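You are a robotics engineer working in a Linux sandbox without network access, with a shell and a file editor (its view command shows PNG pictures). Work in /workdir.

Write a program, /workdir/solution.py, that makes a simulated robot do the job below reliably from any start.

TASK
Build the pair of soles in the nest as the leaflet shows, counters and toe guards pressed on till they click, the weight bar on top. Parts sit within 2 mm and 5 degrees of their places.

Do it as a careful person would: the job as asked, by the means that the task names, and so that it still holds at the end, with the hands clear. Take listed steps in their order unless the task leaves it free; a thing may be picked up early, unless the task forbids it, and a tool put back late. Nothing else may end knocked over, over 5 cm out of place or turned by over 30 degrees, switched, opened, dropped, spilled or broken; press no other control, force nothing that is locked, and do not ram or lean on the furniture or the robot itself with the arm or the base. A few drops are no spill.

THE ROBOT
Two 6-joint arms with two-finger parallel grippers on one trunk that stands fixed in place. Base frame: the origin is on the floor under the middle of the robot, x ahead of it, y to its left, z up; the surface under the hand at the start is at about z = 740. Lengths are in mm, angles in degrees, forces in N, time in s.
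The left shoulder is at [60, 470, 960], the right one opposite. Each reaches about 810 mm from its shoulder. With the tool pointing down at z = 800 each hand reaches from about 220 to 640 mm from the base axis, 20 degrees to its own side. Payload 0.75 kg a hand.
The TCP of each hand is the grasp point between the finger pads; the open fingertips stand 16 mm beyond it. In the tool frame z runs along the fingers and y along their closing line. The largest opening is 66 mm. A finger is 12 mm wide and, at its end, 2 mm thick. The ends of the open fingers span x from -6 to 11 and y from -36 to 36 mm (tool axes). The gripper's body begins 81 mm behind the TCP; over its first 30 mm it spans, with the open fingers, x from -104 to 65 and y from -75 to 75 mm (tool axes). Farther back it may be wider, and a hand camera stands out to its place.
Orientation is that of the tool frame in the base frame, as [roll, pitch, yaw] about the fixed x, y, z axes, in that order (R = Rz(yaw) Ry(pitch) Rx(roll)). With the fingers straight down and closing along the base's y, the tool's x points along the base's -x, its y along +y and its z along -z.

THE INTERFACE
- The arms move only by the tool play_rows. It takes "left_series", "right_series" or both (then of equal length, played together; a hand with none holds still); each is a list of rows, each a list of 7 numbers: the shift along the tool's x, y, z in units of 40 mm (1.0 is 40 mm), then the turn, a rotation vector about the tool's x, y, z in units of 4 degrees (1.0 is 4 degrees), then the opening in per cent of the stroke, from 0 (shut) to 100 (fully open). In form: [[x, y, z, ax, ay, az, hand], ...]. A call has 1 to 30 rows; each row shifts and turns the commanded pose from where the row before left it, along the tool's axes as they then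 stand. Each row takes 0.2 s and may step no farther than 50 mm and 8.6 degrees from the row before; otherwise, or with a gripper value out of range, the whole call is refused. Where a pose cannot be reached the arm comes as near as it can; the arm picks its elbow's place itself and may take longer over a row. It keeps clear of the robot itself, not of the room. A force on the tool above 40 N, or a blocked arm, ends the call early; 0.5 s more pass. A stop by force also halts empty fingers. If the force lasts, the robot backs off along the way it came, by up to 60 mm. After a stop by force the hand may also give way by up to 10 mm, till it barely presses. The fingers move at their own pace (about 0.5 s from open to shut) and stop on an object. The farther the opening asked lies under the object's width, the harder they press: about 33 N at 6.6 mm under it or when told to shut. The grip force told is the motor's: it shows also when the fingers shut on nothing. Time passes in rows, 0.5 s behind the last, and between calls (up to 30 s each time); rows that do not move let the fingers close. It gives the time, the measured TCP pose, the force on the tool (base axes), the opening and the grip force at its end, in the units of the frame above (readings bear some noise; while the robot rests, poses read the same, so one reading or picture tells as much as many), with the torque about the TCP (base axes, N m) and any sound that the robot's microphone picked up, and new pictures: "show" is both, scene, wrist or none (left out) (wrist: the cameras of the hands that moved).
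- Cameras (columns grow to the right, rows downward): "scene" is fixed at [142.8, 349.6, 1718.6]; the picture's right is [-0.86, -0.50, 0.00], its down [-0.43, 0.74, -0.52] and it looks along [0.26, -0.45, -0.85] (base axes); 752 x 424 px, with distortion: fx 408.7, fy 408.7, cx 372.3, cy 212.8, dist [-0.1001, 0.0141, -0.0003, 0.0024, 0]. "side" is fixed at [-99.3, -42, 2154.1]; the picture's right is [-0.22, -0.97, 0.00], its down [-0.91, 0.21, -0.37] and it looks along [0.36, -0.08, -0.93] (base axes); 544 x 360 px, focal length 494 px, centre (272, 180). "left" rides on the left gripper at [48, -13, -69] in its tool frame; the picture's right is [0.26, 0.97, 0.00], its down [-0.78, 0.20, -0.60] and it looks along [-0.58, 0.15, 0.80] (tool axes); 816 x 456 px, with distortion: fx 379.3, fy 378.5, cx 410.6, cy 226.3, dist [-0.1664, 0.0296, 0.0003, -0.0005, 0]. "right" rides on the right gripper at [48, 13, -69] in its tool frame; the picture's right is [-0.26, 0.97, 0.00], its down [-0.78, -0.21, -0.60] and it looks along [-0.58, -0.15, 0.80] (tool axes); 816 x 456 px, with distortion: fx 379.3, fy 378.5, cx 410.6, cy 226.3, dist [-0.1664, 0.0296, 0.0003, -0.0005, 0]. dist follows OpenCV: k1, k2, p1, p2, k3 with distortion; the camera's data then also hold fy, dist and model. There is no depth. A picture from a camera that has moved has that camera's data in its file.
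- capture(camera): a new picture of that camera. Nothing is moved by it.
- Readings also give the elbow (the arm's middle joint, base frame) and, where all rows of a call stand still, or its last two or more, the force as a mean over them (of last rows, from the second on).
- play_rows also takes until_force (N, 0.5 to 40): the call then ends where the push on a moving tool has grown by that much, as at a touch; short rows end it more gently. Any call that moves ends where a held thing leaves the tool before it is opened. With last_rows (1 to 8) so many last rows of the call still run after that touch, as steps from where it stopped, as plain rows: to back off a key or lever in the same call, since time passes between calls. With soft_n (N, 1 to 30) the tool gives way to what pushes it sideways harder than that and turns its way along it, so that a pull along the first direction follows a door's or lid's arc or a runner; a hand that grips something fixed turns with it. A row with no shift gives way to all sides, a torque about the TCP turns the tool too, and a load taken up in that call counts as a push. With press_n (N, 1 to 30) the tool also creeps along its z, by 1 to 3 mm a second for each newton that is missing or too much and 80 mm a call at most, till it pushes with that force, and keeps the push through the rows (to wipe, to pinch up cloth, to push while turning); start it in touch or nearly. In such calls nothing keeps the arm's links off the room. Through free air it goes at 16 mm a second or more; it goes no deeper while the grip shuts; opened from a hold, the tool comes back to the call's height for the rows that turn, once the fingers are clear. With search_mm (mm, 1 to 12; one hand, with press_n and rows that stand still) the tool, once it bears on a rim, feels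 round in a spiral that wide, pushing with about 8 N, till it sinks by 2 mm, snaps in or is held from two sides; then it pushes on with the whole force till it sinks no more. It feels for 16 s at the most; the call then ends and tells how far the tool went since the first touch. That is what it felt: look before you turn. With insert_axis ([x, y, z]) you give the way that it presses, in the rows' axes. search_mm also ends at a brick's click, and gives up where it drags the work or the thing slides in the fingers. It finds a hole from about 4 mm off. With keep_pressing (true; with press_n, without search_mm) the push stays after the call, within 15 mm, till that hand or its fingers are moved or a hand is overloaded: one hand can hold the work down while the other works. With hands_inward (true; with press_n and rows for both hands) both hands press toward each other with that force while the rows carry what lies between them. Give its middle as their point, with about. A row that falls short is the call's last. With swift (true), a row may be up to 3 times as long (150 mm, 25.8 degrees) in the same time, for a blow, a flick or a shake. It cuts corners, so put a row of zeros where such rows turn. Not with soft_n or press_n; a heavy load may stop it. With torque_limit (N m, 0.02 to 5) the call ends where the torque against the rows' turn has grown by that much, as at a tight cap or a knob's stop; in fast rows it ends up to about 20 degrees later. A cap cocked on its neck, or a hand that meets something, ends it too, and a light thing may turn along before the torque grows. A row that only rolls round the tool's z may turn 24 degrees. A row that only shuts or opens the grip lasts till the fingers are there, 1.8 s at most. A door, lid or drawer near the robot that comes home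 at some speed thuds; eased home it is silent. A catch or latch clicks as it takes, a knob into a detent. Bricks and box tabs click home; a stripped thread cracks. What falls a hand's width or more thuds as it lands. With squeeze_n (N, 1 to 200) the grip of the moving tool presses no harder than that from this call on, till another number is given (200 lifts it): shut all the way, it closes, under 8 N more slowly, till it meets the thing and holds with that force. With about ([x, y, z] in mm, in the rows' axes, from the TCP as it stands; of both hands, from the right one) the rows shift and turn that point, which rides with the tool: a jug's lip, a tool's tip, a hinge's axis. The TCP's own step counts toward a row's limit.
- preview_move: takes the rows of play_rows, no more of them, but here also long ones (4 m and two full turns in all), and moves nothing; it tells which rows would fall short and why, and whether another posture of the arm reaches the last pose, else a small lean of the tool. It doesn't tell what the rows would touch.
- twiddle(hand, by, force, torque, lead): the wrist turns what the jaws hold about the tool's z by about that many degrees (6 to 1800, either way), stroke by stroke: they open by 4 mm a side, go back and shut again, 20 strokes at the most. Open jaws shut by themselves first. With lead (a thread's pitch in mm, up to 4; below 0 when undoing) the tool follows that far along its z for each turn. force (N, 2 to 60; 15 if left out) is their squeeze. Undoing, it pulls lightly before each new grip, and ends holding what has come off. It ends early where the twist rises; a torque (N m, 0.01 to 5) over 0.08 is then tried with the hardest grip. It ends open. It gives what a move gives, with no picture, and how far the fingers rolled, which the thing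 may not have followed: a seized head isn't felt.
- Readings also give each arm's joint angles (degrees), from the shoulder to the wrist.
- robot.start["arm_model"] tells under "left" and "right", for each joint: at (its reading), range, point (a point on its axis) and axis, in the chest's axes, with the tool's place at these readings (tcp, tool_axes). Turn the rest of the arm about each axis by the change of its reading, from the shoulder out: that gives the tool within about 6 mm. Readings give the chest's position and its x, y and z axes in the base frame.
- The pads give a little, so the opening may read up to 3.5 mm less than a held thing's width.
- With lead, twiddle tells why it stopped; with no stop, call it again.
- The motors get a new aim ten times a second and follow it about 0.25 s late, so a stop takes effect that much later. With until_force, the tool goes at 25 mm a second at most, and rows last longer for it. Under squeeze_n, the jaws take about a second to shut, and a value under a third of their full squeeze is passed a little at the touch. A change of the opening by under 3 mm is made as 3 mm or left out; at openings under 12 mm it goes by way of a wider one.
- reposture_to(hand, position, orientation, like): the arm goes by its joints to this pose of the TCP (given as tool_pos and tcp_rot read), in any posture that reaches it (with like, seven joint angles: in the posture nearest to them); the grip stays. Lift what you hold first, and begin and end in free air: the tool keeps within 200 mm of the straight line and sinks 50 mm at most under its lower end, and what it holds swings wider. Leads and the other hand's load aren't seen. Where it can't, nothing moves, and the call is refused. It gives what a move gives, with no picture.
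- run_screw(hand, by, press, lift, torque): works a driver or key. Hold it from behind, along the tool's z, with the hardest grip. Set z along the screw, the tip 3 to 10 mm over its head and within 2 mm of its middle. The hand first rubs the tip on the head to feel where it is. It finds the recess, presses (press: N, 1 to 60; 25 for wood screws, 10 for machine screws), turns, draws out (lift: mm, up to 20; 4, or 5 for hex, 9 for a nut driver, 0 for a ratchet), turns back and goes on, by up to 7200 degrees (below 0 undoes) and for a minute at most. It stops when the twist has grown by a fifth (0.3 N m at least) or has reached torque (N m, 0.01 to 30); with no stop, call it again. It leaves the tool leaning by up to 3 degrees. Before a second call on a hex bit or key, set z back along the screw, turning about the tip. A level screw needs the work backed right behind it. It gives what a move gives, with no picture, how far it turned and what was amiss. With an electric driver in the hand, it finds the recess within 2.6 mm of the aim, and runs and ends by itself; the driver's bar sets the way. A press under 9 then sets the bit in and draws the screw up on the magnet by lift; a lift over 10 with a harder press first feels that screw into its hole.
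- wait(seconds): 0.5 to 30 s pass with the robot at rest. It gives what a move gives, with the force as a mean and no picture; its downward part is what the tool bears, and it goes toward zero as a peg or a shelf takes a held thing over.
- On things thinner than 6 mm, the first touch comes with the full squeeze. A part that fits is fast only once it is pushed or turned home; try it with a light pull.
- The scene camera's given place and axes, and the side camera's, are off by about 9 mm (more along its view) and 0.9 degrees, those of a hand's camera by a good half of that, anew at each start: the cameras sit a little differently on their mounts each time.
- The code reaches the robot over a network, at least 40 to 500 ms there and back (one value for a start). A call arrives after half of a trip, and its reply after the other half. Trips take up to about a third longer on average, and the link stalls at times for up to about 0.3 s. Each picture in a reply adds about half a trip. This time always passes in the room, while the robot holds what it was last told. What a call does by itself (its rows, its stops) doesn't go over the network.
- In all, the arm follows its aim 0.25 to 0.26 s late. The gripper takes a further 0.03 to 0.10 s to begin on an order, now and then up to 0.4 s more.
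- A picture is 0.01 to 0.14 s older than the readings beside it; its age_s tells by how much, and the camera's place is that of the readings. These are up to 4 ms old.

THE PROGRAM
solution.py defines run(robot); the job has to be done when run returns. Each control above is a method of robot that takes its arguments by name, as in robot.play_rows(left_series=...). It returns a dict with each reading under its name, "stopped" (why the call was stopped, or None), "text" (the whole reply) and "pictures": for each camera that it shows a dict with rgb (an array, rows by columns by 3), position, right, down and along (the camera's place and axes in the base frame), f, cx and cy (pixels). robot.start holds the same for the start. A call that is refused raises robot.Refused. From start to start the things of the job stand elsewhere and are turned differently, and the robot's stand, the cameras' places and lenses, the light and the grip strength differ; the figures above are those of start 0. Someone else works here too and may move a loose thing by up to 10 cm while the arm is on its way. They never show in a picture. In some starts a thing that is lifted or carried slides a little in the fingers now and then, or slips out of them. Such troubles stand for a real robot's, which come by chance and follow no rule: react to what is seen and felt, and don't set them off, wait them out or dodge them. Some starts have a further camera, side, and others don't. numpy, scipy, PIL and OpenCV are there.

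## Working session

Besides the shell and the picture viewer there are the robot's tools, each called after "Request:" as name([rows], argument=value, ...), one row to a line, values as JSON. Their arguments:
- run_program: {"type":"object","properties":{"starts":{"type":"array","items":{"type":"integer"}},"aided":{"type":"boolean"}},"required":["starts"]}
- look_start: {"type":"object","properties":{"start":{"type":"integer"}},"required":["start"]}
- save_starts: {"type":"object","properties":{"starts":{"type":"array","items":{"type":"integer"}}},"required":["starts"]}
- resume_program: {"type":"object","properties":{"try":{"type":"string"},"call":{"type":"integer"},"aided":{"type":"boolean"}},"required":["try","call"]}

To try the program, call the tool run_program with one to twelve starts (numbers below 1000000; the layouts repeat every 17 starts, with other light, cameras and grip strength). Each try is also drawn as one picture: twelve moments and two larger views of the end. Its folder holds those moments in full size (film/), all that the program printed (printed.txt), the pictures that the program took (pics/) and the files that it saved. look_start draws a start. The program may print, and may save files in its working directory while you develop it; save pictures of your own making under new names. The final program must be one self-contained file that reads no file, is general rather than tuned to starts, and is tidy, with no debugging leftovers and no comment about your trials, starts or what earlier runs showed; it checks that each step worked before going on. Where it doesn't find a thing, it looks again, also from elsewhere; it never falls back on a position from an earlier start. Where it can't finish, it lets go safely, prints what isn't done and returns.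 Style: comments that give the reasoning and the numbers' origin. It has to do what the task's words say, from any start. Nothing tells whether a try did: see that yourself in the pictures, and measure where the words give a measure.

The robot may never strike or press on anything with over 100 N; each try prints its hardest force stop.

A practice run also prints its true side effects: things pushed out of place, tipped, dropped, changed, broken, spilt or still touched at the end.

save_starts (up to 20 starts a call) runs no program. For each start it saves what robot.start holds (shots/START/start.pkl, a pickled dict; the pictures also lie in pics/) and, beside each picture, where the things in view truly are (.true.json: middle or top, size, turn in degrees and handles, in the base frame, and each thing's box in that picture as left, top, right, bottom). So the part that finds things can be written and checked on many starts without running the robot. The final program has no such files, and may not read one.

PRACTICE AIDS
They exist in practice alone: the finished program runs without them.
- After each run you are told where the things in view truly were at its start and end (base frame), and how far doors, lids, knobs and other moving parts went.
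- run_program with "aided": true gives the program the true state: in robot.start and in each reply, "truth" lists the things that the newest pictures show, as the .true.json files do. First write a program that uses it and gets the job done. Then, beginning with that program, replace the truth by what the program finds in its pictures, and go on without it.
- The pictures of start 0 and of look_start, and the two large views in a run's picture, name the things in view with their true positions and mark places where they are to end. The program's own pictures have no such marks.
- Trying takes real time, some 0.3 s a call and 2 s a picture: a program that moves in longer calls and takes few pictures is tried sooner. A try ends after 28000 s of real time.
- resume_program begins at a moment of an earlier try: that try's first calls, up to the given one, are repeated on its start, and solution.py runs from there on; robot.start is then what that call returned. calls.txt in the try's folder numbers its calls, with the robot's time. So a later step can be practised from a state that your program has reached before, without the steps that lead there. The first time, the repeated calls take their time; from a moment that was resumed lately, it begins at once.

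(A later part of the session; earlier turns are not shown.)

```bash
cd /workdir; ls; ls src tmp runs; wc -l src/*; cat src/a_geom.py src/b_shapes.py
```

```text
base.py
pics
runs
shots
solution.py
src
start0
tmp
runs:
002_start0
003_start1
003_start2
003_start3
003_start4
004_start0
005_start12
005_start6
005_start7
006_start1
006_start2
006_start3
007_start1
008_start1

src:
a_geom.py
b_shapes.py
c_picture.py
d_kin.py
e_map.py

tmp:
__pycache__
a.png
arm1.py
b.png
cal.py
cal12.pkl
cal2.py
cal6.pkl
cal7.pkl
col.py
db.pkl
db.py
db2.py
dev.py
dyn.py
eng.py
err.py
fing.pkl
fing.py
fing2.pkl
fing2.py
l5.py
load.py
m.py
o.py
out0.npy
reg.py
sole.pkl
sole.py
sole_old.pkl
tr.py
v.py
x1.py
   82 src/a_geom.py
   97 src/b_shapes.py
  212 src/c_picture.py
   95 src/d_kin.py
  135 src/e_map.py
  621 total
import itertools

import cv2
import numpy as np
from scipy.interpolate import CubicSpline

# ---------------------------------------------------------------- geometry
# Poses are 4x4 matrices in mm. A twist is (shift, rotation vector in radians).

DEG = np.pi / 180
TABLE = 740.0
SIDES = {'left': 1, 'right': -1}  # sign of y on that side


def frame(turn=np.eye(3), at=(0, 0, 0)):
    pose = np.eye(4)
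    pose[:3, :3], pose[:3, 3] = turn, at
    return pose


def rotation(vector):
    return cv2.Rodrigues(np.array(vector, float))[0]


def shift(x=0.0, y=0.0, z=0.0):
    return frame(at=(x, y, z))


def flat(x, y, z, yaw=0.0):
    return frame(rotation([0, 0, yaw]), (x, y, z))


def from_twist(twist):
    return frame(rotation(twist[3:]), twist[:3])


def to_twist(pose):
    turn = pose[:3, :3]
    sine = (turn - turn.T)[[2, 0, 1], [1, 2, 0]] / 2
    if np.trace(turn) > 2.9999:  # Rodrigues rounds tiny angles to zero
        return np.r_[pose[:3, 3], sine]
    return np.r_[pose[:3, 3], cv2.Rodrigues(turn.copy())[0].ravel()]


def inverse(pose):
    return frame(pose[:3, :3].T, -pose[:3, :3].T @ pose[:3, 3])


def apply(pose, points):
    return np.asarray(points, float) @ pose[:3, :3].T + pose[:3, 3]


def adjoint(pose):
    """Carries a twist from the pose's own axes into its parent's."""
    turn = pose[:3, :3]
    return np.block([[turn, np.cross(pose[:3, 3], turn.T).T], [np.zeros((3, 3)), turn]])


def yaw_of(pose):
    return np.arctan2(pose[1, 0], pose[0, 0])


def tilt_of(pose):
    return np.arccos(min(1.0, abs(pose[2, 2])))


def wrap(angle, period=2 * np.pi):
    return (angle + period / 2) % period - period / 2


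def norm(vectors):
    return np.linalg.norm(vectors, axis=-1)


def lift(points, z):
    return np.c_[points, np.broadcast_to(z, len(points))]


def spread(shift_mm, turn_deg):
    """Standard deviations of a twist."""
    return np.r_[np.broadcast_to(shift_mm, 3), np.broadcast_to(turn_deg, 3) * DEG]


# ---------------------------------------------------------------- shapes
# All sizes are measured on the parts from hand-camera pictures. A part's frame has its origin
# in the underside, x toward the toe. Soles are given for the right foot; the left is mirrored.

LAST = np.array([  # outline of the midsole, anticlockwise from the heel
    (-95.6, 1.1), (-93.0, -12.5), (-82.2, -21.2), (-68.5, -24.1), (-54.4, -24.4),
    (-40.3, -24.3), (-26.3, -24.2), (-12.2, -24.9), (1.8, -26.4), (15.7, -28.7), (29.4, -32.0),
    (43.3, -34.2), (57.3, -33.4), (70.8, -29.3), (82.7, -22.0), (91.4, -11.0), (95.5, 2.4),
    (92.5, 15.9), (82.3, 25.4), (69.4, 31.0), (55.6, 33.7), (41.6, 33.8), (27.9, 30.8),
    (14.7, 25.7), (1.8, 20.2), (-12.0, 17.6), (-26.1, 17.7), (-39.9, 20.3), (-53.6, 23.7),
    (-67.6, 25.0), (-81.4, 22.8), (-92.6, 14.6)])
LAST_SPLINE = CubicSpline(np.arange(33), np.vstack([LAST, LAST[:1]]), bc_type='periodic')
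POCKET_Y, PIN_Y, PIN_HEIGHT = 50.4, 112.0, 50.0
POCKET_FLOOR, POCKET_DEPTH, OUTSOLE_FLOOR = TABLE + 8.2, 3.6, 4.0
RECESS = {'heel cushion': (-68.3, 0.7), 'shank': (-13.4, -3.5),
          'ball pad': (50.5, 16.3), 'side pad': (41.4, -15.6)}


def last(offset, foot='right', at=np.arange(128) / 4):
    """The midsole's outline grown by offset, at the given places along the spline."""
    along = LAST_SPLINE(at, 1)
    outward = along[:, ::-1] * [1, -1] / norm(along)[:, None]
    return (LAST_SPLINE(at) + outward * np.reshape(offset, (-1, 1))) * [1, -SIDES[foot]]


def oval(a, b, count=40):
    angle = np.linspace(0, 2 * np.pi, count, endpoint=False)
    return np.c_[a * np.cos(angle), b * np.sin(angle)]


def box(a, b, corner, step):
    """A rectangle of half sizes a, b with round corners and a point about every step mm."""
    centres = np.array([(1, 1), (-1, 1), (-1, -1), (1, -1), (1, 1)]) * [a - corner, b - corner]
    points = []
    for k in range(4):
        angle = (k + np.arange(4) / 3) * np.pi / 2
        arc = corner * np.c_[np.cos(angle), np.sin(angle)]
        count = int(norm(centres[k + 1] - centres[k]) / step) + 2
        points += [centres[k] + arc, np.linspace(*centres[k:k + 2], count)[1:-1] + arc[-1]]
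    return np.vstack(points)


class Shape:
    """What is needed to draw a thing, to find its edges and to keep the hand off it.

    slices: level cuts (height, contours, whether it is the top face).
    ribs: rows of cross-sections; the outermost point of each lies on the silhouette.
    rims: the edges of the top face.
    """

    def __init__(self, look, slices, ribs, rims=()):
        self.look, self.slices = look, slices
        self.cloud = np.vstack([lift(c, z) for z, contours, _ in slices for c in contours])
        self.height = self.cloud[:, 2].max()
        self.radius = norm(self.cloud[:, :2]).max()
        self.by_rims = len(rims) > 0
        rows = [rim[:, None] for rim in rims] or ribs
        most = max(row.shape[1] for row in rows)
        rows = [row[:, np.arange(most) % row.shape[1]] for row in rows]
        self.edge = np.concatenate(rows)
        along = np.concatenate([np.gradient(row, axis=0, edge_order=2) for row in rows])
        self.along = along / norm(along)[..., None]


def slab(look, outline, height, holes=(), floor=-1.0, by_rims=False):
    """An upright prism with holes that reach down to floor, or right through."""
    levels = np.linspace(0, height, int(height / 1.6) + 2)
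    slices = [(z, [outline, *(holes if z > floor else ())], z == height) for z in levels]
    ribs = [np.stack([lift(c, 0), lift(c, height)], 1) for c in slices[0][1]]
    return Shape(look, slices, ribs, [lift(c, height) for c in (outline, *holes) if by_rims])


def midsole(foot):
    cuts = {'heel cushion': oval(15.6, 15.6), 'shank': box(26.7, 7.75, 3.5, 3),
            'ball pad': oval(18.6, 11.15), 'side pad': oval(11.15, 11.15)}
    holes = [(cuts[kind] + RECESS[kind]) * [1, -SIDES[foot]] for kind in cuts]
    return slab('white', last(0, foot), 14, holes, 6, by_rims=True)


SHAPES = {
    'nest': slab('plate', box(115, 129, 0.5, 8), POCKET_DEPTH,
                 [last(5.7, foot) + [0, POCKET_Y * y] for foot, y in SIDES.items()]),
    'pin': slab('steel', oval(3.5, 3.5, 10), PIN_HEIGHT),
    'weight bar': slab('steel', box(11, 125, 0.5, 5), 12,
                       [oval(4.7, 4.7, 20) + [0, y] for y in (PIN_Y, -PIN_Y)], by_rims=True),
    'shank': slab('black', box(26, 7, 3, 2), 4),
    'heel cushion': slab('orange', oval(15, 15), 8),
    'ball pad': slab('red', oval(18, 10.5), 8),
    'side pad': slab('yellow', oval(10.5, 10.5), 8),
}
for _foot in SIDES:
    SHAPES[_foot + ' outsole'] = slab('tan', last(4.6, _foot), 10, [last(0.7, _foot)],
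                                      OUTSOLE_FLOOR)
    SHAPES[_foot + ' midsole'] = midsole(_foot)
    SHAPES[_foot + ' insole'] = slab('teal', last(-0.75, _foot), 4)
```

```bash
cd /workdir; cat src/c_picture.py
```

```text
# ---------------------------------------------------------------- pictures

# Lens and nominal mount of the hand cameras, from the robot's data sheet.
LENS = np.array([[379.3, 0, 410.6], [0, 378.5, 226.3], [0, 0, 1]])
DISTORTION = np.array([-0.1664, 0.0296, 0.0003, -0.0005])
COLUMNS, ROWS = 816, 456

# Colours as (log red/green, log blue/green), with the grey table at zero.
CHROMA = {'tan': (0.41, -0.65), 'teal': (-0.5, -0.04), 'blue': (-0.21, 0.55),
          'orange': (0.70, -0.98), 'red': (1.14, -0.07), 'yellow': (0.21, -1.33)}
FINGER = 255  # the fingers' label in a drawing


def nominal_mount(side):
    y = SIDES[side]
    axes = np.array([[0.256 * y, -0.7758, -0.5766], [0.9667, 0.2053 * y, 0.1528 * y],
                     [0, -0.5966, 0.8025]])
    return frame(rotation(cv2.Rodrigues(axes)[0]), (47.8, -12.7 * y, -69.0))


def project(points):
    """Camera coordinates to pixels. Points far outside the view are held at its border."""
    depth = np.maximum(points[..., 2], 5)
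    x, y = np.clip(points[..., 0] / depth, -2, 2), np.clip(points[..., 1] / depth, -1.3, 1.3)
    k1, k2, p1, p2 = DISTORTION
    r2 = x * x + y * y
    gain = 1 + k1 * r2 + k2 * r2 * r2
    u = x * gain + 2 * p1 * x * y + p2 * (r2 + 2 * x * x)
    v = y * gain + 2 * p2 * x * y + p1 * (r2 + 2 * y * y)
    return np.stack([u, v], -1) * np.diag(LENS)[:2] + LENS[:2, 2]


def onto_level(camera, pixels, z):
    """Where the rays of these pixels meet the level z."""
    plain = cv2.undistortPointsIter(np.array(pixels, float).reshape(-1, 1, 2), LENS, DISTORTION,
                                    None, None, (3, 30, 1e-7)).reshape(-1, 2)
    rays = lift(plain, 1) @ camera[:3, :3].T
    return camera[:3, 3] + rays * ((z - camera[2, 3]) / np.minimum(rays[:, 2:], -0.02))


def in_view(pixels, margin=4):
    return ((pixels > margin) & (pixels < [COLUMNS - margin, ROWS - margin])).all(-1)


def at_pixels(image, pixels):
    index = np.clip(np.rint(pixels).astype(int), 0, [COLUMNS - 1, ROWS - 1])
    return image[index[..., 1], index[..., 0]]


def chroma_of(rgb):
    log = np.log(rgb + 6)  # the offset quiets the noise of dark pixels
    return log[..., ::2] - log[..., 1:2]


def likeness(rgb, look):
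    """From 0 to 1, how near the colours are to a coloured look."""
    return np.clip(1.5 - 1.6 * norm(chroma_of(rgb) - CHROMA[look]) / norm(CHROMA[look]), 0, 1)


def colour_of(look):
    red, blue = np.exp(CHROMA.get(look, (0, 0)))
    return np.array([red, 1, blue]) / norm([red, 1, blue])


def finger_corners(opening, back):
    """Corners (finger, corner, back, xyz) of the tapered fingers, back mm behind their tips."""
    back = np.asarray(back, float)
    inner, outer = opening / 2 - 0.1 + 0.1 * back, opening / 2 + 2.15 + 0.43 * back
    far, near = -1.2 - 0.362 * back, 8.6 + 0.203 * back
    return np.array([[np.c_[x, s * y, 16 - back] for x, y in
                      ((far, inner), (near, inner), (near, outer), (far, outer))] for s in (-1, 1)])


def profiles(image, pixels, normals, reach):
    """The image across each edge point, at half pixels."""
    steps = np.arange(-2 * reach, 2 * reach + 1) / 2
    grid = (pixels[:, None] + normals[:, None] * steps[:, None]).astype('f4')
    return steps, cv2.remap(image, grid[..., 0], grid[..., 1], cv2.INTER_LINEAR,
                            borderMode=cv2.BORDER_REPLICATE)


def best_steps(steps, rgb, weights, gate):
    """The place and strength of the likeliest edge in each profile, near ones preferred.

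    An edge is a fall of the colours weighted by weights; gate says how likely it is the right one.
    """
    steps, falls = steps[6:-6], (rgb[:, 5:-7] - rgb[:, 7:-5]) * weights
    slope, row, top = np.maximum(falls.sum(2), 0), np.arange(len(rgb)), len(steps) - 2
    k = (np.sqrt(slope) * gate * np.exp(-0.4 * (steps / steps[-1]) ** 2)).argmax(1).clip(1, top)
    for _ in range(3):
        k = np.clip(k + (slope[row, k + 1] > slope[row, k]) - (slope[row, k - 1] > slope[row, k]),
                    1, top)
    a, b, c = slope[row, k - 1], slope[row, k], slope[row, k + 1]
    peak = np.clip((a - c) / np.minimum(a - 2 * b + c, -1e-9), -1, 1) / 4
    # The lens blurs light, not grey values, so the bright side bleeds over by up to a pixel.
    ratio = np.log((rgb[row, k + 11] + 6) / (rgb[row, k + 1] + 6)).clip(-1.6, 1.6)
    bleed = 0.55 * np.average(ratio, 1, abs(falls[row, k]) + 1e-6)
    return steps[k] + peak + bleed, b * gate[row, k] * (b >= np.maximum(a, c))


def edge_cues(rgb, look, backgrounds):
    """The weights and the gate that pick out a look's edges in profiles that run outward."""
    if look in CHROMA:
        # Measured square to the background's colour, shadows on the background vanish.
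        back = np.array([colour_of(other if other != look else 'table') for other in backgrounds])
        own = colour_of(look) - back * (back @ colour_of(look))[:, None]
        alike = likeness(rgb, look)
        return (2 * (own / norm(own)[:, None])[:, None],
                np.clip(2 * (alike[:, :-12] - alike[:, 12:]) - 0.4, 0, 1))
    either = np.sign((rgb[:, 5:-7] - rgb[:, 7:-5]).sum(2, keepdims=True))
    return (0.57 * {'white': 1, 'steel': either}.get(look, -1),
            np.clip(2 - norm(chroma_of(rgb[:, :-12])) / 0.2, 0, 1))


class Edges:
    """Points of a shape paired with the picture's edges."""

    def __init__(self, points, pixels, normals, expected, reach):
        self.points, self.pixels, self.normals, self.expected = points, pixels, normals, expected
        self.scale = max(reach / 4, 0.7)  # misses beyond this many pixels count less and less

    def misses(self, seen):
        """Pixels by which the model, at this pose in the camera's frame, lies off the edges."""
        return ((project(apply(seen, self.points)) - self.pixels) * self.normals).sum(1)

    def hits(self, seen):
        """The number of points found where the model has them, to a pixel or a third of a mm."""
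        close = np.maximum(1, LENS[0, 0] / 3 / norm(apply(seen, self.points)))
        return int((abs(self.misses(seen)) < close).sum())

    def evidence(self, seen):
        """Normal equations for a twist of the thing."""
        miss, scale = self.misses(seen), self.scale
        slope = np.stack([(self.misses(seen @ shift(*step)) - miss) * 100
                          for step in np.eye(3) / 100], 1)
        # Blur and shadow make a thing look a little larger or smaller. That unknown rim of about
        # 0.3 px is solved for and dropped, lest it be taken for a change of distance.
        rows = np.c_[slope, np.cross(self.points, slope), np.ones(len(miss))]
        # Neighbouring points err alike, so many of them tell little more than a few dozen.
        weight = 1 / (1 + (miss / scale) ** 2) / (0.25 * scale ** 2 * (1 + len(miss) / 40))
        full, pull = rows.T @ (rows * weight[:, None]), rows.T @ (miss * weight)
        link = full[:6, 6] / (full[6, 6] + 1 / 0.3 ** 2)
        return full[:6, :6] - np.outer(link, full[6, :6]), pull[:6] - link * pull[6]


class Picture:
    """A hand camera's picture with the arm's readings at that moment."""

    def __init__(self, rgb, arm):
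        self.rgb, self.side, self.joints, self.opening = rgb, arm.side, arm.joints, arm.opening
        self.mount, self.balance = arm.mount, arm.balance
        self.wobble, self.found, self.ignored = np.zeros(6), {}, set()
        self.fingers = np.zeros((ROWS, COLUMNS), 'u1')
        for corners in finger_corners(self.opening, np.arange(0, 66, 4)):
            pixels = project(apply(inverse(self.mount), corners)).astype('i4')
            for k in range(pixels.shape[1] - 1):
                cv2.fillConvexPoly(self.fingers, cv2.convexHull(pixels[:, k:k + 2].reshape(-1, 2)),
                                   FINGER)
        self.fingers = cv2.dilate(self.fingers, np.ones((5, 5)))
        self.image = cv2.GaussianBlur((rgb * self.balance).astype('f4'), (0, 0), 0.7)

    def draw(self, camera, scene):
        """Labels of the scene's (thing, pose) pairs: twice their number from 1, plus 1 on top faces.

        The camera looks down, so painting the slices from low to high hides what is behind.
        """
        cuts = []
        for number, (thing, pose) in enumerate(scene, 1):
            seen = inverse(camera) @ pose
            pixels = project(apply(seen, thing.shape.cloud))
            if not in_view(pixels, -10).any() or seen[2, 3] < -thing.shape.radius:
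                continue
            pixels, first = np.rint(pixels * 8).astype('i4'), 0
            for z, contours, top in thing.shape.slices:
                ends = first + np.cumsum([0] + [len(c) for c in contours])
                cuts.append((pose[2, 3] + z, 2 * number + int(top),
                             [pixels[a:b] for a, b in zip(ends, ends[1:])]))
                first = ends[-1]
        labels = np.zeros((ROWS, COLUMNS), 'u1')
        for _, label, polygons in sorted(cuts, key=lambda cut: cut[0]):
            cv2.fillPoly(labels, polygons, label, shift=3)
        return labels | self.fingers

    def edges(self, camera, scene, labels, index, reach):
        """Looks for one thing's visible edges within reach pixels of where the scene has them."""
        shape, seen, number = scene[index][0].shape, inverse(camera) @ scene[index][1], index + 1
        points = apply(seen, shape.edge)
        pixels = project(points)
        along = project(points + shape.along @ seen[:3, :3].T / 100) - pixels
        normals = along[..., ::-1] * [1, -1] / (norm(along)[..., None] + 1e-12)
        sides = [at_pixels(labels, pixels + normals * step) for step in (-1.9, 1.9)]
        own = [(s == 2 * number + 1) if shape.by_rims else (s // 2 == number) for s in sides]
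        normals *= (own[0] * 1 - own[1])[..., None]
        beyond = np.einsum('nkc,nkjc->nkj', normals, pixels[:, None] - pixels[:, :, None]).max(2)
        inside, outside = (at_pixels(labels, pixels + normals * step) for step in (-3.5, 3.5))
        # Far or grazing views of an edge, and edges next to a finger, are left out.
        keep = ((own[0] != own[1]) & (beyond < 0.05) & in_view(pixels) & (norm(points) < 520)
                & (-points @ camera[2, :3] > 0.42 * norm(points))
                & (inside != FINGER) & (outside != FINGER))
        keep &= keep.cumsum(1) <= 1 + (shape.edge.shape[1] > 2)
        if not keep.any():
            return Edges(np.zeros((0, 3)), np.zeros((0, 2)), np.zeros((0, 2)), 0, reach)
        pixels, normals = pixels[keep], normals[keep]
        looks = ['table'] + [thing.shape.look for thing, _ in scene]
        steps, rgb = profiles(self.image, pixels, normals, reach + 3)
        place, strength = best_steps(steps, rgb, *edge_cues(
            rgb, shape.look, [looks[label // 2] for label in outside[keep]]))
        pixels = pixels + normals * place[:, None]
        found = (strength > 4) & (at_pixels(self.fingers, pixels) == 0)
        return Edges(shape.edge[keep][found], pixels[found], normals[found], len(found), reach)
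```

```bash
cd /workdir; cat src/d_kin.py src/e_map.py
```

```text
# ---------------------------------------------------------------- kinematics

def read_pose(reply, side):
    roll, pitch, yaw = np.radians(reply[side + '_tcp_rot'])
    turn = rotation([0, 0, yaw]) @ rotation([0, pitch, 0]) @ rotation([roll, 0, 0])
    return frame(turn, reply[side + '_tool_pos'])


def about_y(angle):
    c, s = np.cos(angle), np.sin(angle)
    return np.array([[c, 0, s], [0, 1, 0], [-s, 0, c]])


def about_z(angle):
    c, s = np.cos(angle), np.sin(angle)
    return np.array([[c, -s, 0], [s, c, 0], [0, 0, 1]])


class Linkage:
    """An arm as its motors read it: waist, shoulder, elbow and a wrist of three meeting axes."""

    def __init__(self, start, side):
        model = start['arm_model'][side]
        points = np.array(model['point'])
        upper = points[3] - points[1]
        self.shoulder = points[1] + start['chest position']
        self.upper, self.fore = norm(upper), norm(points[5] - points[3])
        self.hand = norm(model['tcp'] - points[5])
        # The upper arm is cranked, and leans by that much where the shoulder reads zero.
        rise = points[5] - points[3]
        self.crank = (np.arccos(rise[2] / self.fore) - np.arccos(upper @ rise / self.upper / self.fore)
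                      - model['at'][1] * DEG)
        self.low, self.high = np.radians(model['range'])[[0, 1, 3, 4, 5, 6]].T

    def elbow_and_wrist(self, q):
        waist = about_z(q[0])
        elbow = self.shoulder + self.upper * waist @ about_y(q[1] + self.crank)[:, 2]
        return elbow, elbow + self.fore * waist @ about_y(q[1] + q[2])[:, 2]

    def pose(self, q):
        turn = about_z(q[0]) @ about_y(q[1] + q[2]) @ about_z(q[3]) @ about_y(q[4]) @ about_z(q[5])
        return frame(turn, self.elbow_and_wrist(q)[1] + self.hand * turn[:, 2])

    def solve(self, pose):
        """The joints for a pose, with the elbow up and the wrist bent down; None out of reach."""
        x, y, z = pose[:3, 3] - self.hand * pose[:3, 2] - self.shoulder
        cosine = (x * x + y * y + z * z - self.upper ** 2 - self.fore ** 2) / (
            2 * self.upper * self.fore)
        if abs(cosine) > 1:
            return None
        bend = np.arccos(cosine)
        rise = np.arctan2(np.hypot(x, y), z) - np.arctan2(self.fore * np.sin(bend),
                                                          self.upper + self.fore * cosine)
        waist = np.arctan2(y, x)
        rest = (about_z(waist) @ about_y(rise + bend)).T @ pose[:3, :3]
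        return np.array([waist, rise - self.crank, bend + self.crank,
                         np.arctan2(rest[1, 2], rest[0, 2]), np.arccos(np.clip(rest[2, 2], -1, 1)),
                         np.arctan2(rest[2, 1], -rest[2, 0])])


class Calibration:
    """How the true hand differs from the readings: a twist of the arm's base, zero errors of
    joints 2 to 5, and a twist of the hand. Those of joints 1 and 6 are part of the twists."""

    SPREAD = np.r_[spread((8, 8, 3), (0.4, 0.4, 1.5)), np.array([0.5, 0.5, 3, 2]) * DEG,
                   spread((0.7, 0.7, 1), (0.25, 0.25, 4))]

    def __init__(self, linkage):
        self.linkage, self.value, self.prior = linkage, np.zeros(16), np.zeros(16)

    def parts(self, value):
        shoulder = self.linkage.shoulder
        return (shift(*shoulder) @ from_twist(value[:6]) @ shift(*-shoulder),
                np.r_[0, value[6:10], 0], from_twist(value[10:]))

    def hand(self, joints, change=0.0):
        base, zero, tool = self.parts(self.value + change)
        return base @ self.linkage.pose(joints + zero) @ tool

    def joints(self, hand):
        base, zero, tool = self.parts(self.value)
        joints = self.linkage.solve(inverse(base) @ hand @ inverse(tool))
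        return None if joints is None else wrap(joints - zero)

    def slopes(self, joints):
        back = inverse(self.hand(joints))
        return np.array([to_twist(back @ self.hand(joints, d)) for d in np.eye(16) / 1e4]).T * 1e4

    def offset(self):
        return self.value - self.prior

    def correct(self, step):
        self.value = self.value + step


# ---------------------------------------------------------------- the map

class Thing:
    """A thing and its estimated pose: value is in the room, or in the hand while it is held."""

    def __init__(self, name, pose):
        self.name, self.shape = name, SHAPES[name]
        self.kind = name.removeprefix('left ').removeprefix('right ')
        self.foot = name.split()[0] if name != self.kind else None
        self.value = self.prior = pose
        self.holder = None  # the arm that holds it
        self.seat = None  # where in the nest it belongs, once that is decided
        self.done = False

    @property
    def pose(self):
        return self.holder.hand @ self.value if self.holder else self.value

    def offset(self):
        return to_twist(inverse(self.prior) @ self.value)

    def correct(self, step):
        self.value = self.value @ from_twist(step)


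class Map:
    """Both arms' calibrations and all things' poses, estimated together from picture edges.

    It is a Kalman filter whose update is iterated: fit() moves the values to suit some pictures
    and the priors, commit() makes the result the new priors.
    """

    WOBBLE = spread(0.3, 0.08)  # what the calibration leaves unexplained in a single picture

    def __init__(self, calibrations):
        self.calibrations, self.things, self.slots = calibrations, [], {}
        self.covariance = self.posterior = np.zeros((0, 0))
        for calibration in calibrations.values():
            self.reset(calibration, Calibration.SPREAD)

    def reset(self, node, deviation):
        """Forgets what is known of a node but its value, which is now known to this deviation."""
        if node not in self.slots:
            self.slots[node] = len(self.covariance) + np.arange(len(deviation))
            self.covariance = np.pad(self.covariance, (0, len(deviation)))
        slot = self.slots[node]
        self.covariance[slot] = self.covariance[:, slot] = 0
        self.covariance[slot, slot] = deviation ** 2
        node.prior = node.value

    def loosen(self, node, deviation):
        self.covariance[self.slots[node], self.slots[node]] += deviation ** 2

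    def add(self, thing, deviation):
        self.things.append(thing)
        self.reset(thing, deviation)
        return thing

    def put(self, thing, value, deviation):
        thing.value = value
        self.reset(thing, deviation)

    def named(self, name):
        return [thing for thing in self.things if name in (thing.name, thing.kind)]

    def hand(self, picture):
        return self.calibrations[picture.side].hand(picture.joints) @ from_twist(picture.wobble)

    def camera(self, picture):
        return self.hand(picture) @ picture.mount

    def seen(self, picture, thing):
        """The thing's pose in the camera's frame."""
        if thing.holder and thing.holder.side == picture.side:
            return inverse(picture.mount) @ thing.value
        return inverse(self.camera(picture)) @ thing.pose

    def match(self, picture, reach, only=None):
        """Pairs things with edges. reach is in pixels, one number or a function of the thing."""
        camera = self.camera(picture)
        scene = [(thing, camera @ self.seen(picture, thing)) for thing in self.things]
        labels = picture.draw(camera, scene)
        for number, (thing, _) in enumerate(scene):
            if (only is None or thing in only) and thing not in picture.ignored:
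                pixels = reach(thing) if callable(reach) else reach
                picture.found[thing] = picture.edges(camera, scene, labels, number, pixels)

    def step(self, pictures):
        """One Gauss-Newton step on all values and on each picture's wobble."""
        size = len(self.covariance)
        matrix = np.zeros((size + 6 * len(pictures),) * 2)
        matrix[:size, :size] = np.linalg.inv(self.covariance)
        offsets = np.concatenate([node.offset() for node in self.slots])
        vector = np.r_[matrix[:size, :size] @ offsets,
                       np.concatenate([p.wobble / self.WOBBLE ** 2 for p in pictures])]
        for k, picture in enumerate(pictures):
            calibration, own = self.calibrations[picture.side], size + 6 * k + np.arange(6)
            matrix[own, own] += self.WOBBLE ** -2
            of_hand = np.c_[calibration.slopes(picture.joints), np.eye(6)]
            for thing, edges in picture.found.items():
                if len(edges.points) < 6 or thing in picture.ignored:
                    continue
                seen, slopes, slot = self.seen(picture, thing), np.eye(6), self.slots[thing]
                if not thing.holder:
                    slopes = np.c_[slopes, -adjoint(inverse(picture.mount @ seen)) @ of_hand]
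                    slot = np.r_[slot, self.slots[calibration], own]
                weight, pull = edges.evidence(seen)
                matrix[np.ix_(slot, slot)] += slopes.T @ weight @ slopes
                vector[slot] += slopes.T @ pull
        posterior = np.linalg.inv(matrix)
        step = -posterior @ vector
        self.posterior = (posterior + posterior.T)[:size, :size] / 2
        for node, slot in self.slots.items():
            node.correct(step[slot])
        for picture, change in zip(pictures, step[size:].reshape(-1, 6)):
            picture.wobble = picture.wobble + change

    def fit(self, pictures, reaches, only=None):
        for reach in reaches:
            for picture in pictures:
                self.match(picture, reach, only)
            self.step(pictures)
            self.step(pictures)

    def commit(self):
        self.covariance = self.posterior.copy()
        for node in self.slots:
            node.prior = node.value

    def support(self, pictures, thing):
        """How many of the thing's edge points the pictures confirm, and how many they should."""
        pairs = [(p.found[thing], self.seen(p, thing)) for p in pictures if thing in p.found]
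        return sum(e.hits(seen) for e, seen in pairs), sum(e.expected for e, _ in pairs)
```

```bash
cd /workdir; cat tmp/dev.py tmp/cal2.py tmp/fing2.py; cat tmp/x1.py | head -80
```

```text
import sys,pickle,time,json,glob,types
for _f in sorted(glob.glob('/workdir/src/[a-'+globals().get('UPTO','z')+']_*.py')): exec(compile(open(_f).read(),_f,'exec'))
sys.path.insert(0,'/workdir/tmp');from tr import truth
from scipy.spatial.transform import Rotation as Rot
np.set_printoptions(precision=2,suppress=True,linewidth=200)
_,FX,_=pickle.load(open('/workdir/tmp/fing2.pkl','rb'))
def mont(ims,cols,fn='/workdir/tmp/a.png',sc=1):
    ims=[cv2.resize(np.clip(i,0,255).astype('u1'),None,fx=sc,fy=sc,interpolation=cv2.INTER_AREA if sc<1 else cv2.INTER_CUBIC) for i in ims]
    while len(ims)%cols: ims.append(ims[0]*0)
    cv2.imwrite(fn,np.vstack([np.hstack(ims[i:i+cols]) for i in range(0,len(ims),cols)])[...,::-1])
def overlay(W,pic,sc=1,text='',crop=None):
    im=cv2.resize((np.sqrt(np.clip(pic.image,0,255)/255)*255).astype('u1'),None,fx=sc,fy=sc,interpolation=cv2.INTER_CUBIC);cam=W.camera(pic);scene=[(t,cam@W.seen(pic,t)) for t in W.things];lab=pic.draw(cam,scene)
    big=cv2.resize(lab//2,None,fx=sc,fy=sc,interpolation=cv2.INTER_NEAREST)
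    for k,t in enumerate(W.things):
        e=pic.edges(cam,scene,lab,k,3);seen=W.seen(pic,t)
        for u,m in zip(project(apply(seen,e.points)),e.misses(seen)): cv2.circle(im,tuple(np.rint((u+.5)*sc-.5).astype(int)),1,(0,255,0) if abs(m)<1 else (255,0,0),-1)
        if len(e.points)<.5*e.expected or not e.expected:
            cs,_=cv2.findContours((big==k+1).astype('u1'),cv2.RETR_LIST,cv2.CHAIN_APPROX_NONE);cv2.drawContours(im,cs,-1,(255,0,255),1)
    if crop: im=im[crop[0]*sc:crop[1]*sc,crop[2]*sc:crop[3]*sc].copy()
    cv2.putText(im,text,(5,20),0,.6,(255,255,0),2)
    return im
NS=types.SimpleNamespace
UPTO='e';exec(open('/workdir/tmp/dev.py').read())
def balance(ims):
    p=np.vstack([i[::4,::4].reshape(-1,3) for i in ims]).astype('f4');p=p[(p.min(1)>70)&(p.max(1)<235)];c=np.log(p[:,::2]/p[:,1:2]);m=np.median(c,0)
    for r in (.2,.1,.05,.05): m=np.median(c[norm(c-m)<r],0)
    return np.exp([-m[0],0,-m[1]]).astype('f4')
def load(run,st,tags):
    start,log=pickle.load(open(f'runs/{run}/log.pkl','rb'));P=[];W=Map({s:Calibration(Linkage(start,s)) for s in SIDES})
    for s in SIDES:
        L=[l for l in log if l['side']==s and s in l['d']['pictures'] and l['tag'] in tags];b=balance([l['d']['pictures'][s]['rgb'] for l in L])
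        for l in L:
            d=l['d'];p=Picture(d['pictures'][s]['rgb'],NS(side=s,joints=W.calibrations[s].linkage.solve(read_pose(d,s)),opening=d[s+'_width'],mount=nominal_mount(s)@from_twist(FX[2*st+(s=='right')]),balance=b));p.tag=l['tag'];P.append(p)
    return P,W
NEST={12:(370,45),6:(320,-5),7:(370,-55)}
def solved(st):
    P,W=load(f'005_start{st}',st,('nest','blue'));W.add(Thing('nest',flat(*NEST[st],748.2)),spread([3,3,.3],[.02,.02,1]))
    for t in truth(st):
        if t['name'] in SHAPES and t['name'] not in('shank','nest') and 'counter' not in t['name'] and 'guard' not in t['name'] and t['tilt']==0:
            W.add(Thing(t['name'],flat(*t['centre'][:2],t['foot_top_z'][0],(t['yaw']+90)*DEG)),spread([.4,.4,.1],[.02,.02,.4]))
    done=[]
    for s in SIDES:
        for k,p in enumerate([p for p in P if p.side==s]):
            done.append(p)
            for L in ((50,40,30,30,20,20,12,8,4) if k<2 else (20,12,6,3)): W.match(p,L);W.step(done)
    W.fit(P,(12,6,3,3));return P,W
if __name__=='__main__':
  for st in NEST:
    t0=time.time();P,W=solved(st);print(st,time.time()-t0,W.things[0].pose[:3,3])
    for s in SIDES: print(W.calibrations[s].value/np.where(Calibration.SPREAD<.2,DEG,1))
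    print('wobble',np.array([p.wobble for p in P]).std(0)/spread(1,1))
    for t in W.things:
        r=np.concatenate([p.found[t].misses(W.seen(p,t)) for p in P]);h,n=W.support(P,t);print('%s %d/%d %.2f %.2f'%(t.name,h,n,np.median(r),np.median(abs(r-np.median(r)))),end='; ')
    print()
    pickle.dump([dict(tag=p.tag,side=p.side,rgb=p.rgb,balance=p.balance,mount=p.mount,cam=W.camera(p),joints=p.joints) for p in P],open(f'tmp/cal{st}.pkl','wb'))
exec(open('/workdir/tmp/fing.py').read().split('def coarse')[0].replace('print(side,NOM[side][:3].ravel())','0').replace('>30','>15'))
def model(m,w):
    a0,a1,b0,b1,c0,c1,zs,y0,y1,qa,qb,qc=m;P=[];D=[];O=[]
    for s in (-1,1):
        d=np.linspace(1.5,48,24);P.append(np.c_[a0+a1*d+qa*(d/40)**2,s*(w/2+y0+y1*d),16+zs*a0-d]);D.append(np.tile([a1,0,-1],(24,1)));O.append(np.tile([-1,0,0],(24,1)))
        x=np.linspace(a0+1.3,b0-1.3,10);P.append(np.c_[x,s*(w/2+y0)+0*x,16+zs*x]);D.append(np.tile([1,0,0],(10,1)));O.append(np.tile([0,0,1],(10,1)))
        d=np.linspace(1.5,36,22);P.append(np.c_[b0+b1*d+qb*(d/40)**2,s*(w/2+y0+c0+c1*d+qc*(d/40)**2),16+zs*b0-d]);D.append(np.tile([b1,s*c1,-1],(22,1)));O.append(np.tile([1,s,0],(22,1)))
    return np.vstack(P),np.vstack(D),np.vstack(O)
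par={k:X[k].copy() for k in range(34)};par['m']=np.array([-4.5,-.18,6.2,.29,2,.3,0,0,0,0,0,0])
for L in (10,10,8,6,4,4,3,3):
    G=[]
    for k,im,w in V:
        N0=NOM[cams[k][1]];M=N0@ex(par[k]);P,D,O=model(par['m'],w);uv,n=geo(M,P,D,O);t,p=prof(im,uv,n,L+2,.5)
        g=np.gradient(p,axis=1)*2;o,b=peak(t,g);ok=(b>6)&(uv[:,0]>8)&(uv[:,0]<808)&(uv[:,1]<448)&(abs(o)<L)
        ok&=~((np.sign(P[:,1])*M[1,3]>w/2-3)&(O[:,0]<1))
        u=(uv+n*o[:,None])[ok]
        G.append(((k,'m'),lambda x,m,u=u,n=n[ok],ok=ok,N0=N0,w=w:((proj(ap(inv(N0@ex(x)),model(m,w)[0][ok]))-u)*n).sum(1),True))
    G+=[((k,),lambda x:.3*x/[4,4,8,.009,.009,.009],False) for k in range(34)]+[(('m',),lambda m:m[6:]*[30,.5,10,.3,.3,.3],False)]
    r,sd=lm(par,G,3,c=L/6);print(L,par['m'],np.median(abs(r)))
print(sd['m']*.3,sd[4]*.3*[1,1,1,57,57,57])
X=np.array([par[k] for k in range(34)]);m=par['m']
print('mean',X.mean(0)*[1,1,1,57,57,57],'std',X.std(0)*[1,1,1,57,57,57]);print(X[:2]*[1,1,1,57,57,57])
np.set_printoptions(precision=1);print(np.array([np.median(abs(g[1](par[g[0][0]],m))) for g in G[:len(V)]]))
pickle.dump((m,X,NOM),open('tmp/fing2.pkl','wb'))
UPTO='d';exec(open('/workdir/tmp/dev.py').read())
def main(robot):
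    log=[];sys.stdout=open('out.txt','w');s='right';K=Linkage(robot.start,s);P=np.array([370,-160,830.]);rng=np.random.default_rng(0)
    d=robot.reposture_to(hand=s,position=P.tolist(),orientation=[180,0,180]);M0=frame(np.diag([-1.,1,-1]),P);aim=[M0]
    def play(Ms,tag,**kw):
        rows=[]
        for M in Ms:
            v=to_twist(inverse(aim[0])@M);rows.append([*map(float,v[:3]/40),*map(float,v[3:]/DEG/4),100]);aim[0]=M
        d=robot.play_rows(right_series=rows,**kw);log.append(dict(tag=tag,aim=aim[0],d=d))
    def side(M,k=1): return K.pose(K.solve(M)+np.array([.8,0,0,-1.5,0,1.5])*DEG*k)
    up=lambda M,h:shift(z=h)@M
    pats={'same':lambda M:[side(up(M,25)),up(M,25),up(M,16),up(M,8),M,M],
      'A':lambda M:[side(up(M,25)),up(M,25),up(M,16),up(M,8),M,M],
      'B':lambda M:[side(up(M,25)),side(up(M,25)),side(up(M,18),.7),side(up(M,12),.45),side(up(M,7),.25),side(up(M,3),.1),M,M],
      'C':lambda M:[side(up(M,25)),side(up(M,25)),M,M],
      'D':lambda M:[up(M,25),up(M,25),up(M,18),up(M,12),up(M,7),up(M,3),M,M]}
    for tag,f in pats.items():
        for k in range(7 if tag=='same' else 16):
            M=M0 if tag=='same' else shift(*rng.normal(0,1,2))@M0
            play(f(M),tag)
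    play([up(M0,20)],'up')
    for st in (2,2,2,-2,-2,-2,.7,.7,.7,.7,-.7,-.7,-.7,-.7,6,6,-6,-6,1.2,1.2,1.2,-1.2,-1.2,-1.2): play([aim[0]@flat(0,0,0,st*DEG)]*2,'yaw')
    pickle.dump(log,open('log.pkl','wb'));sys.stdout=sys.__stdout__
```

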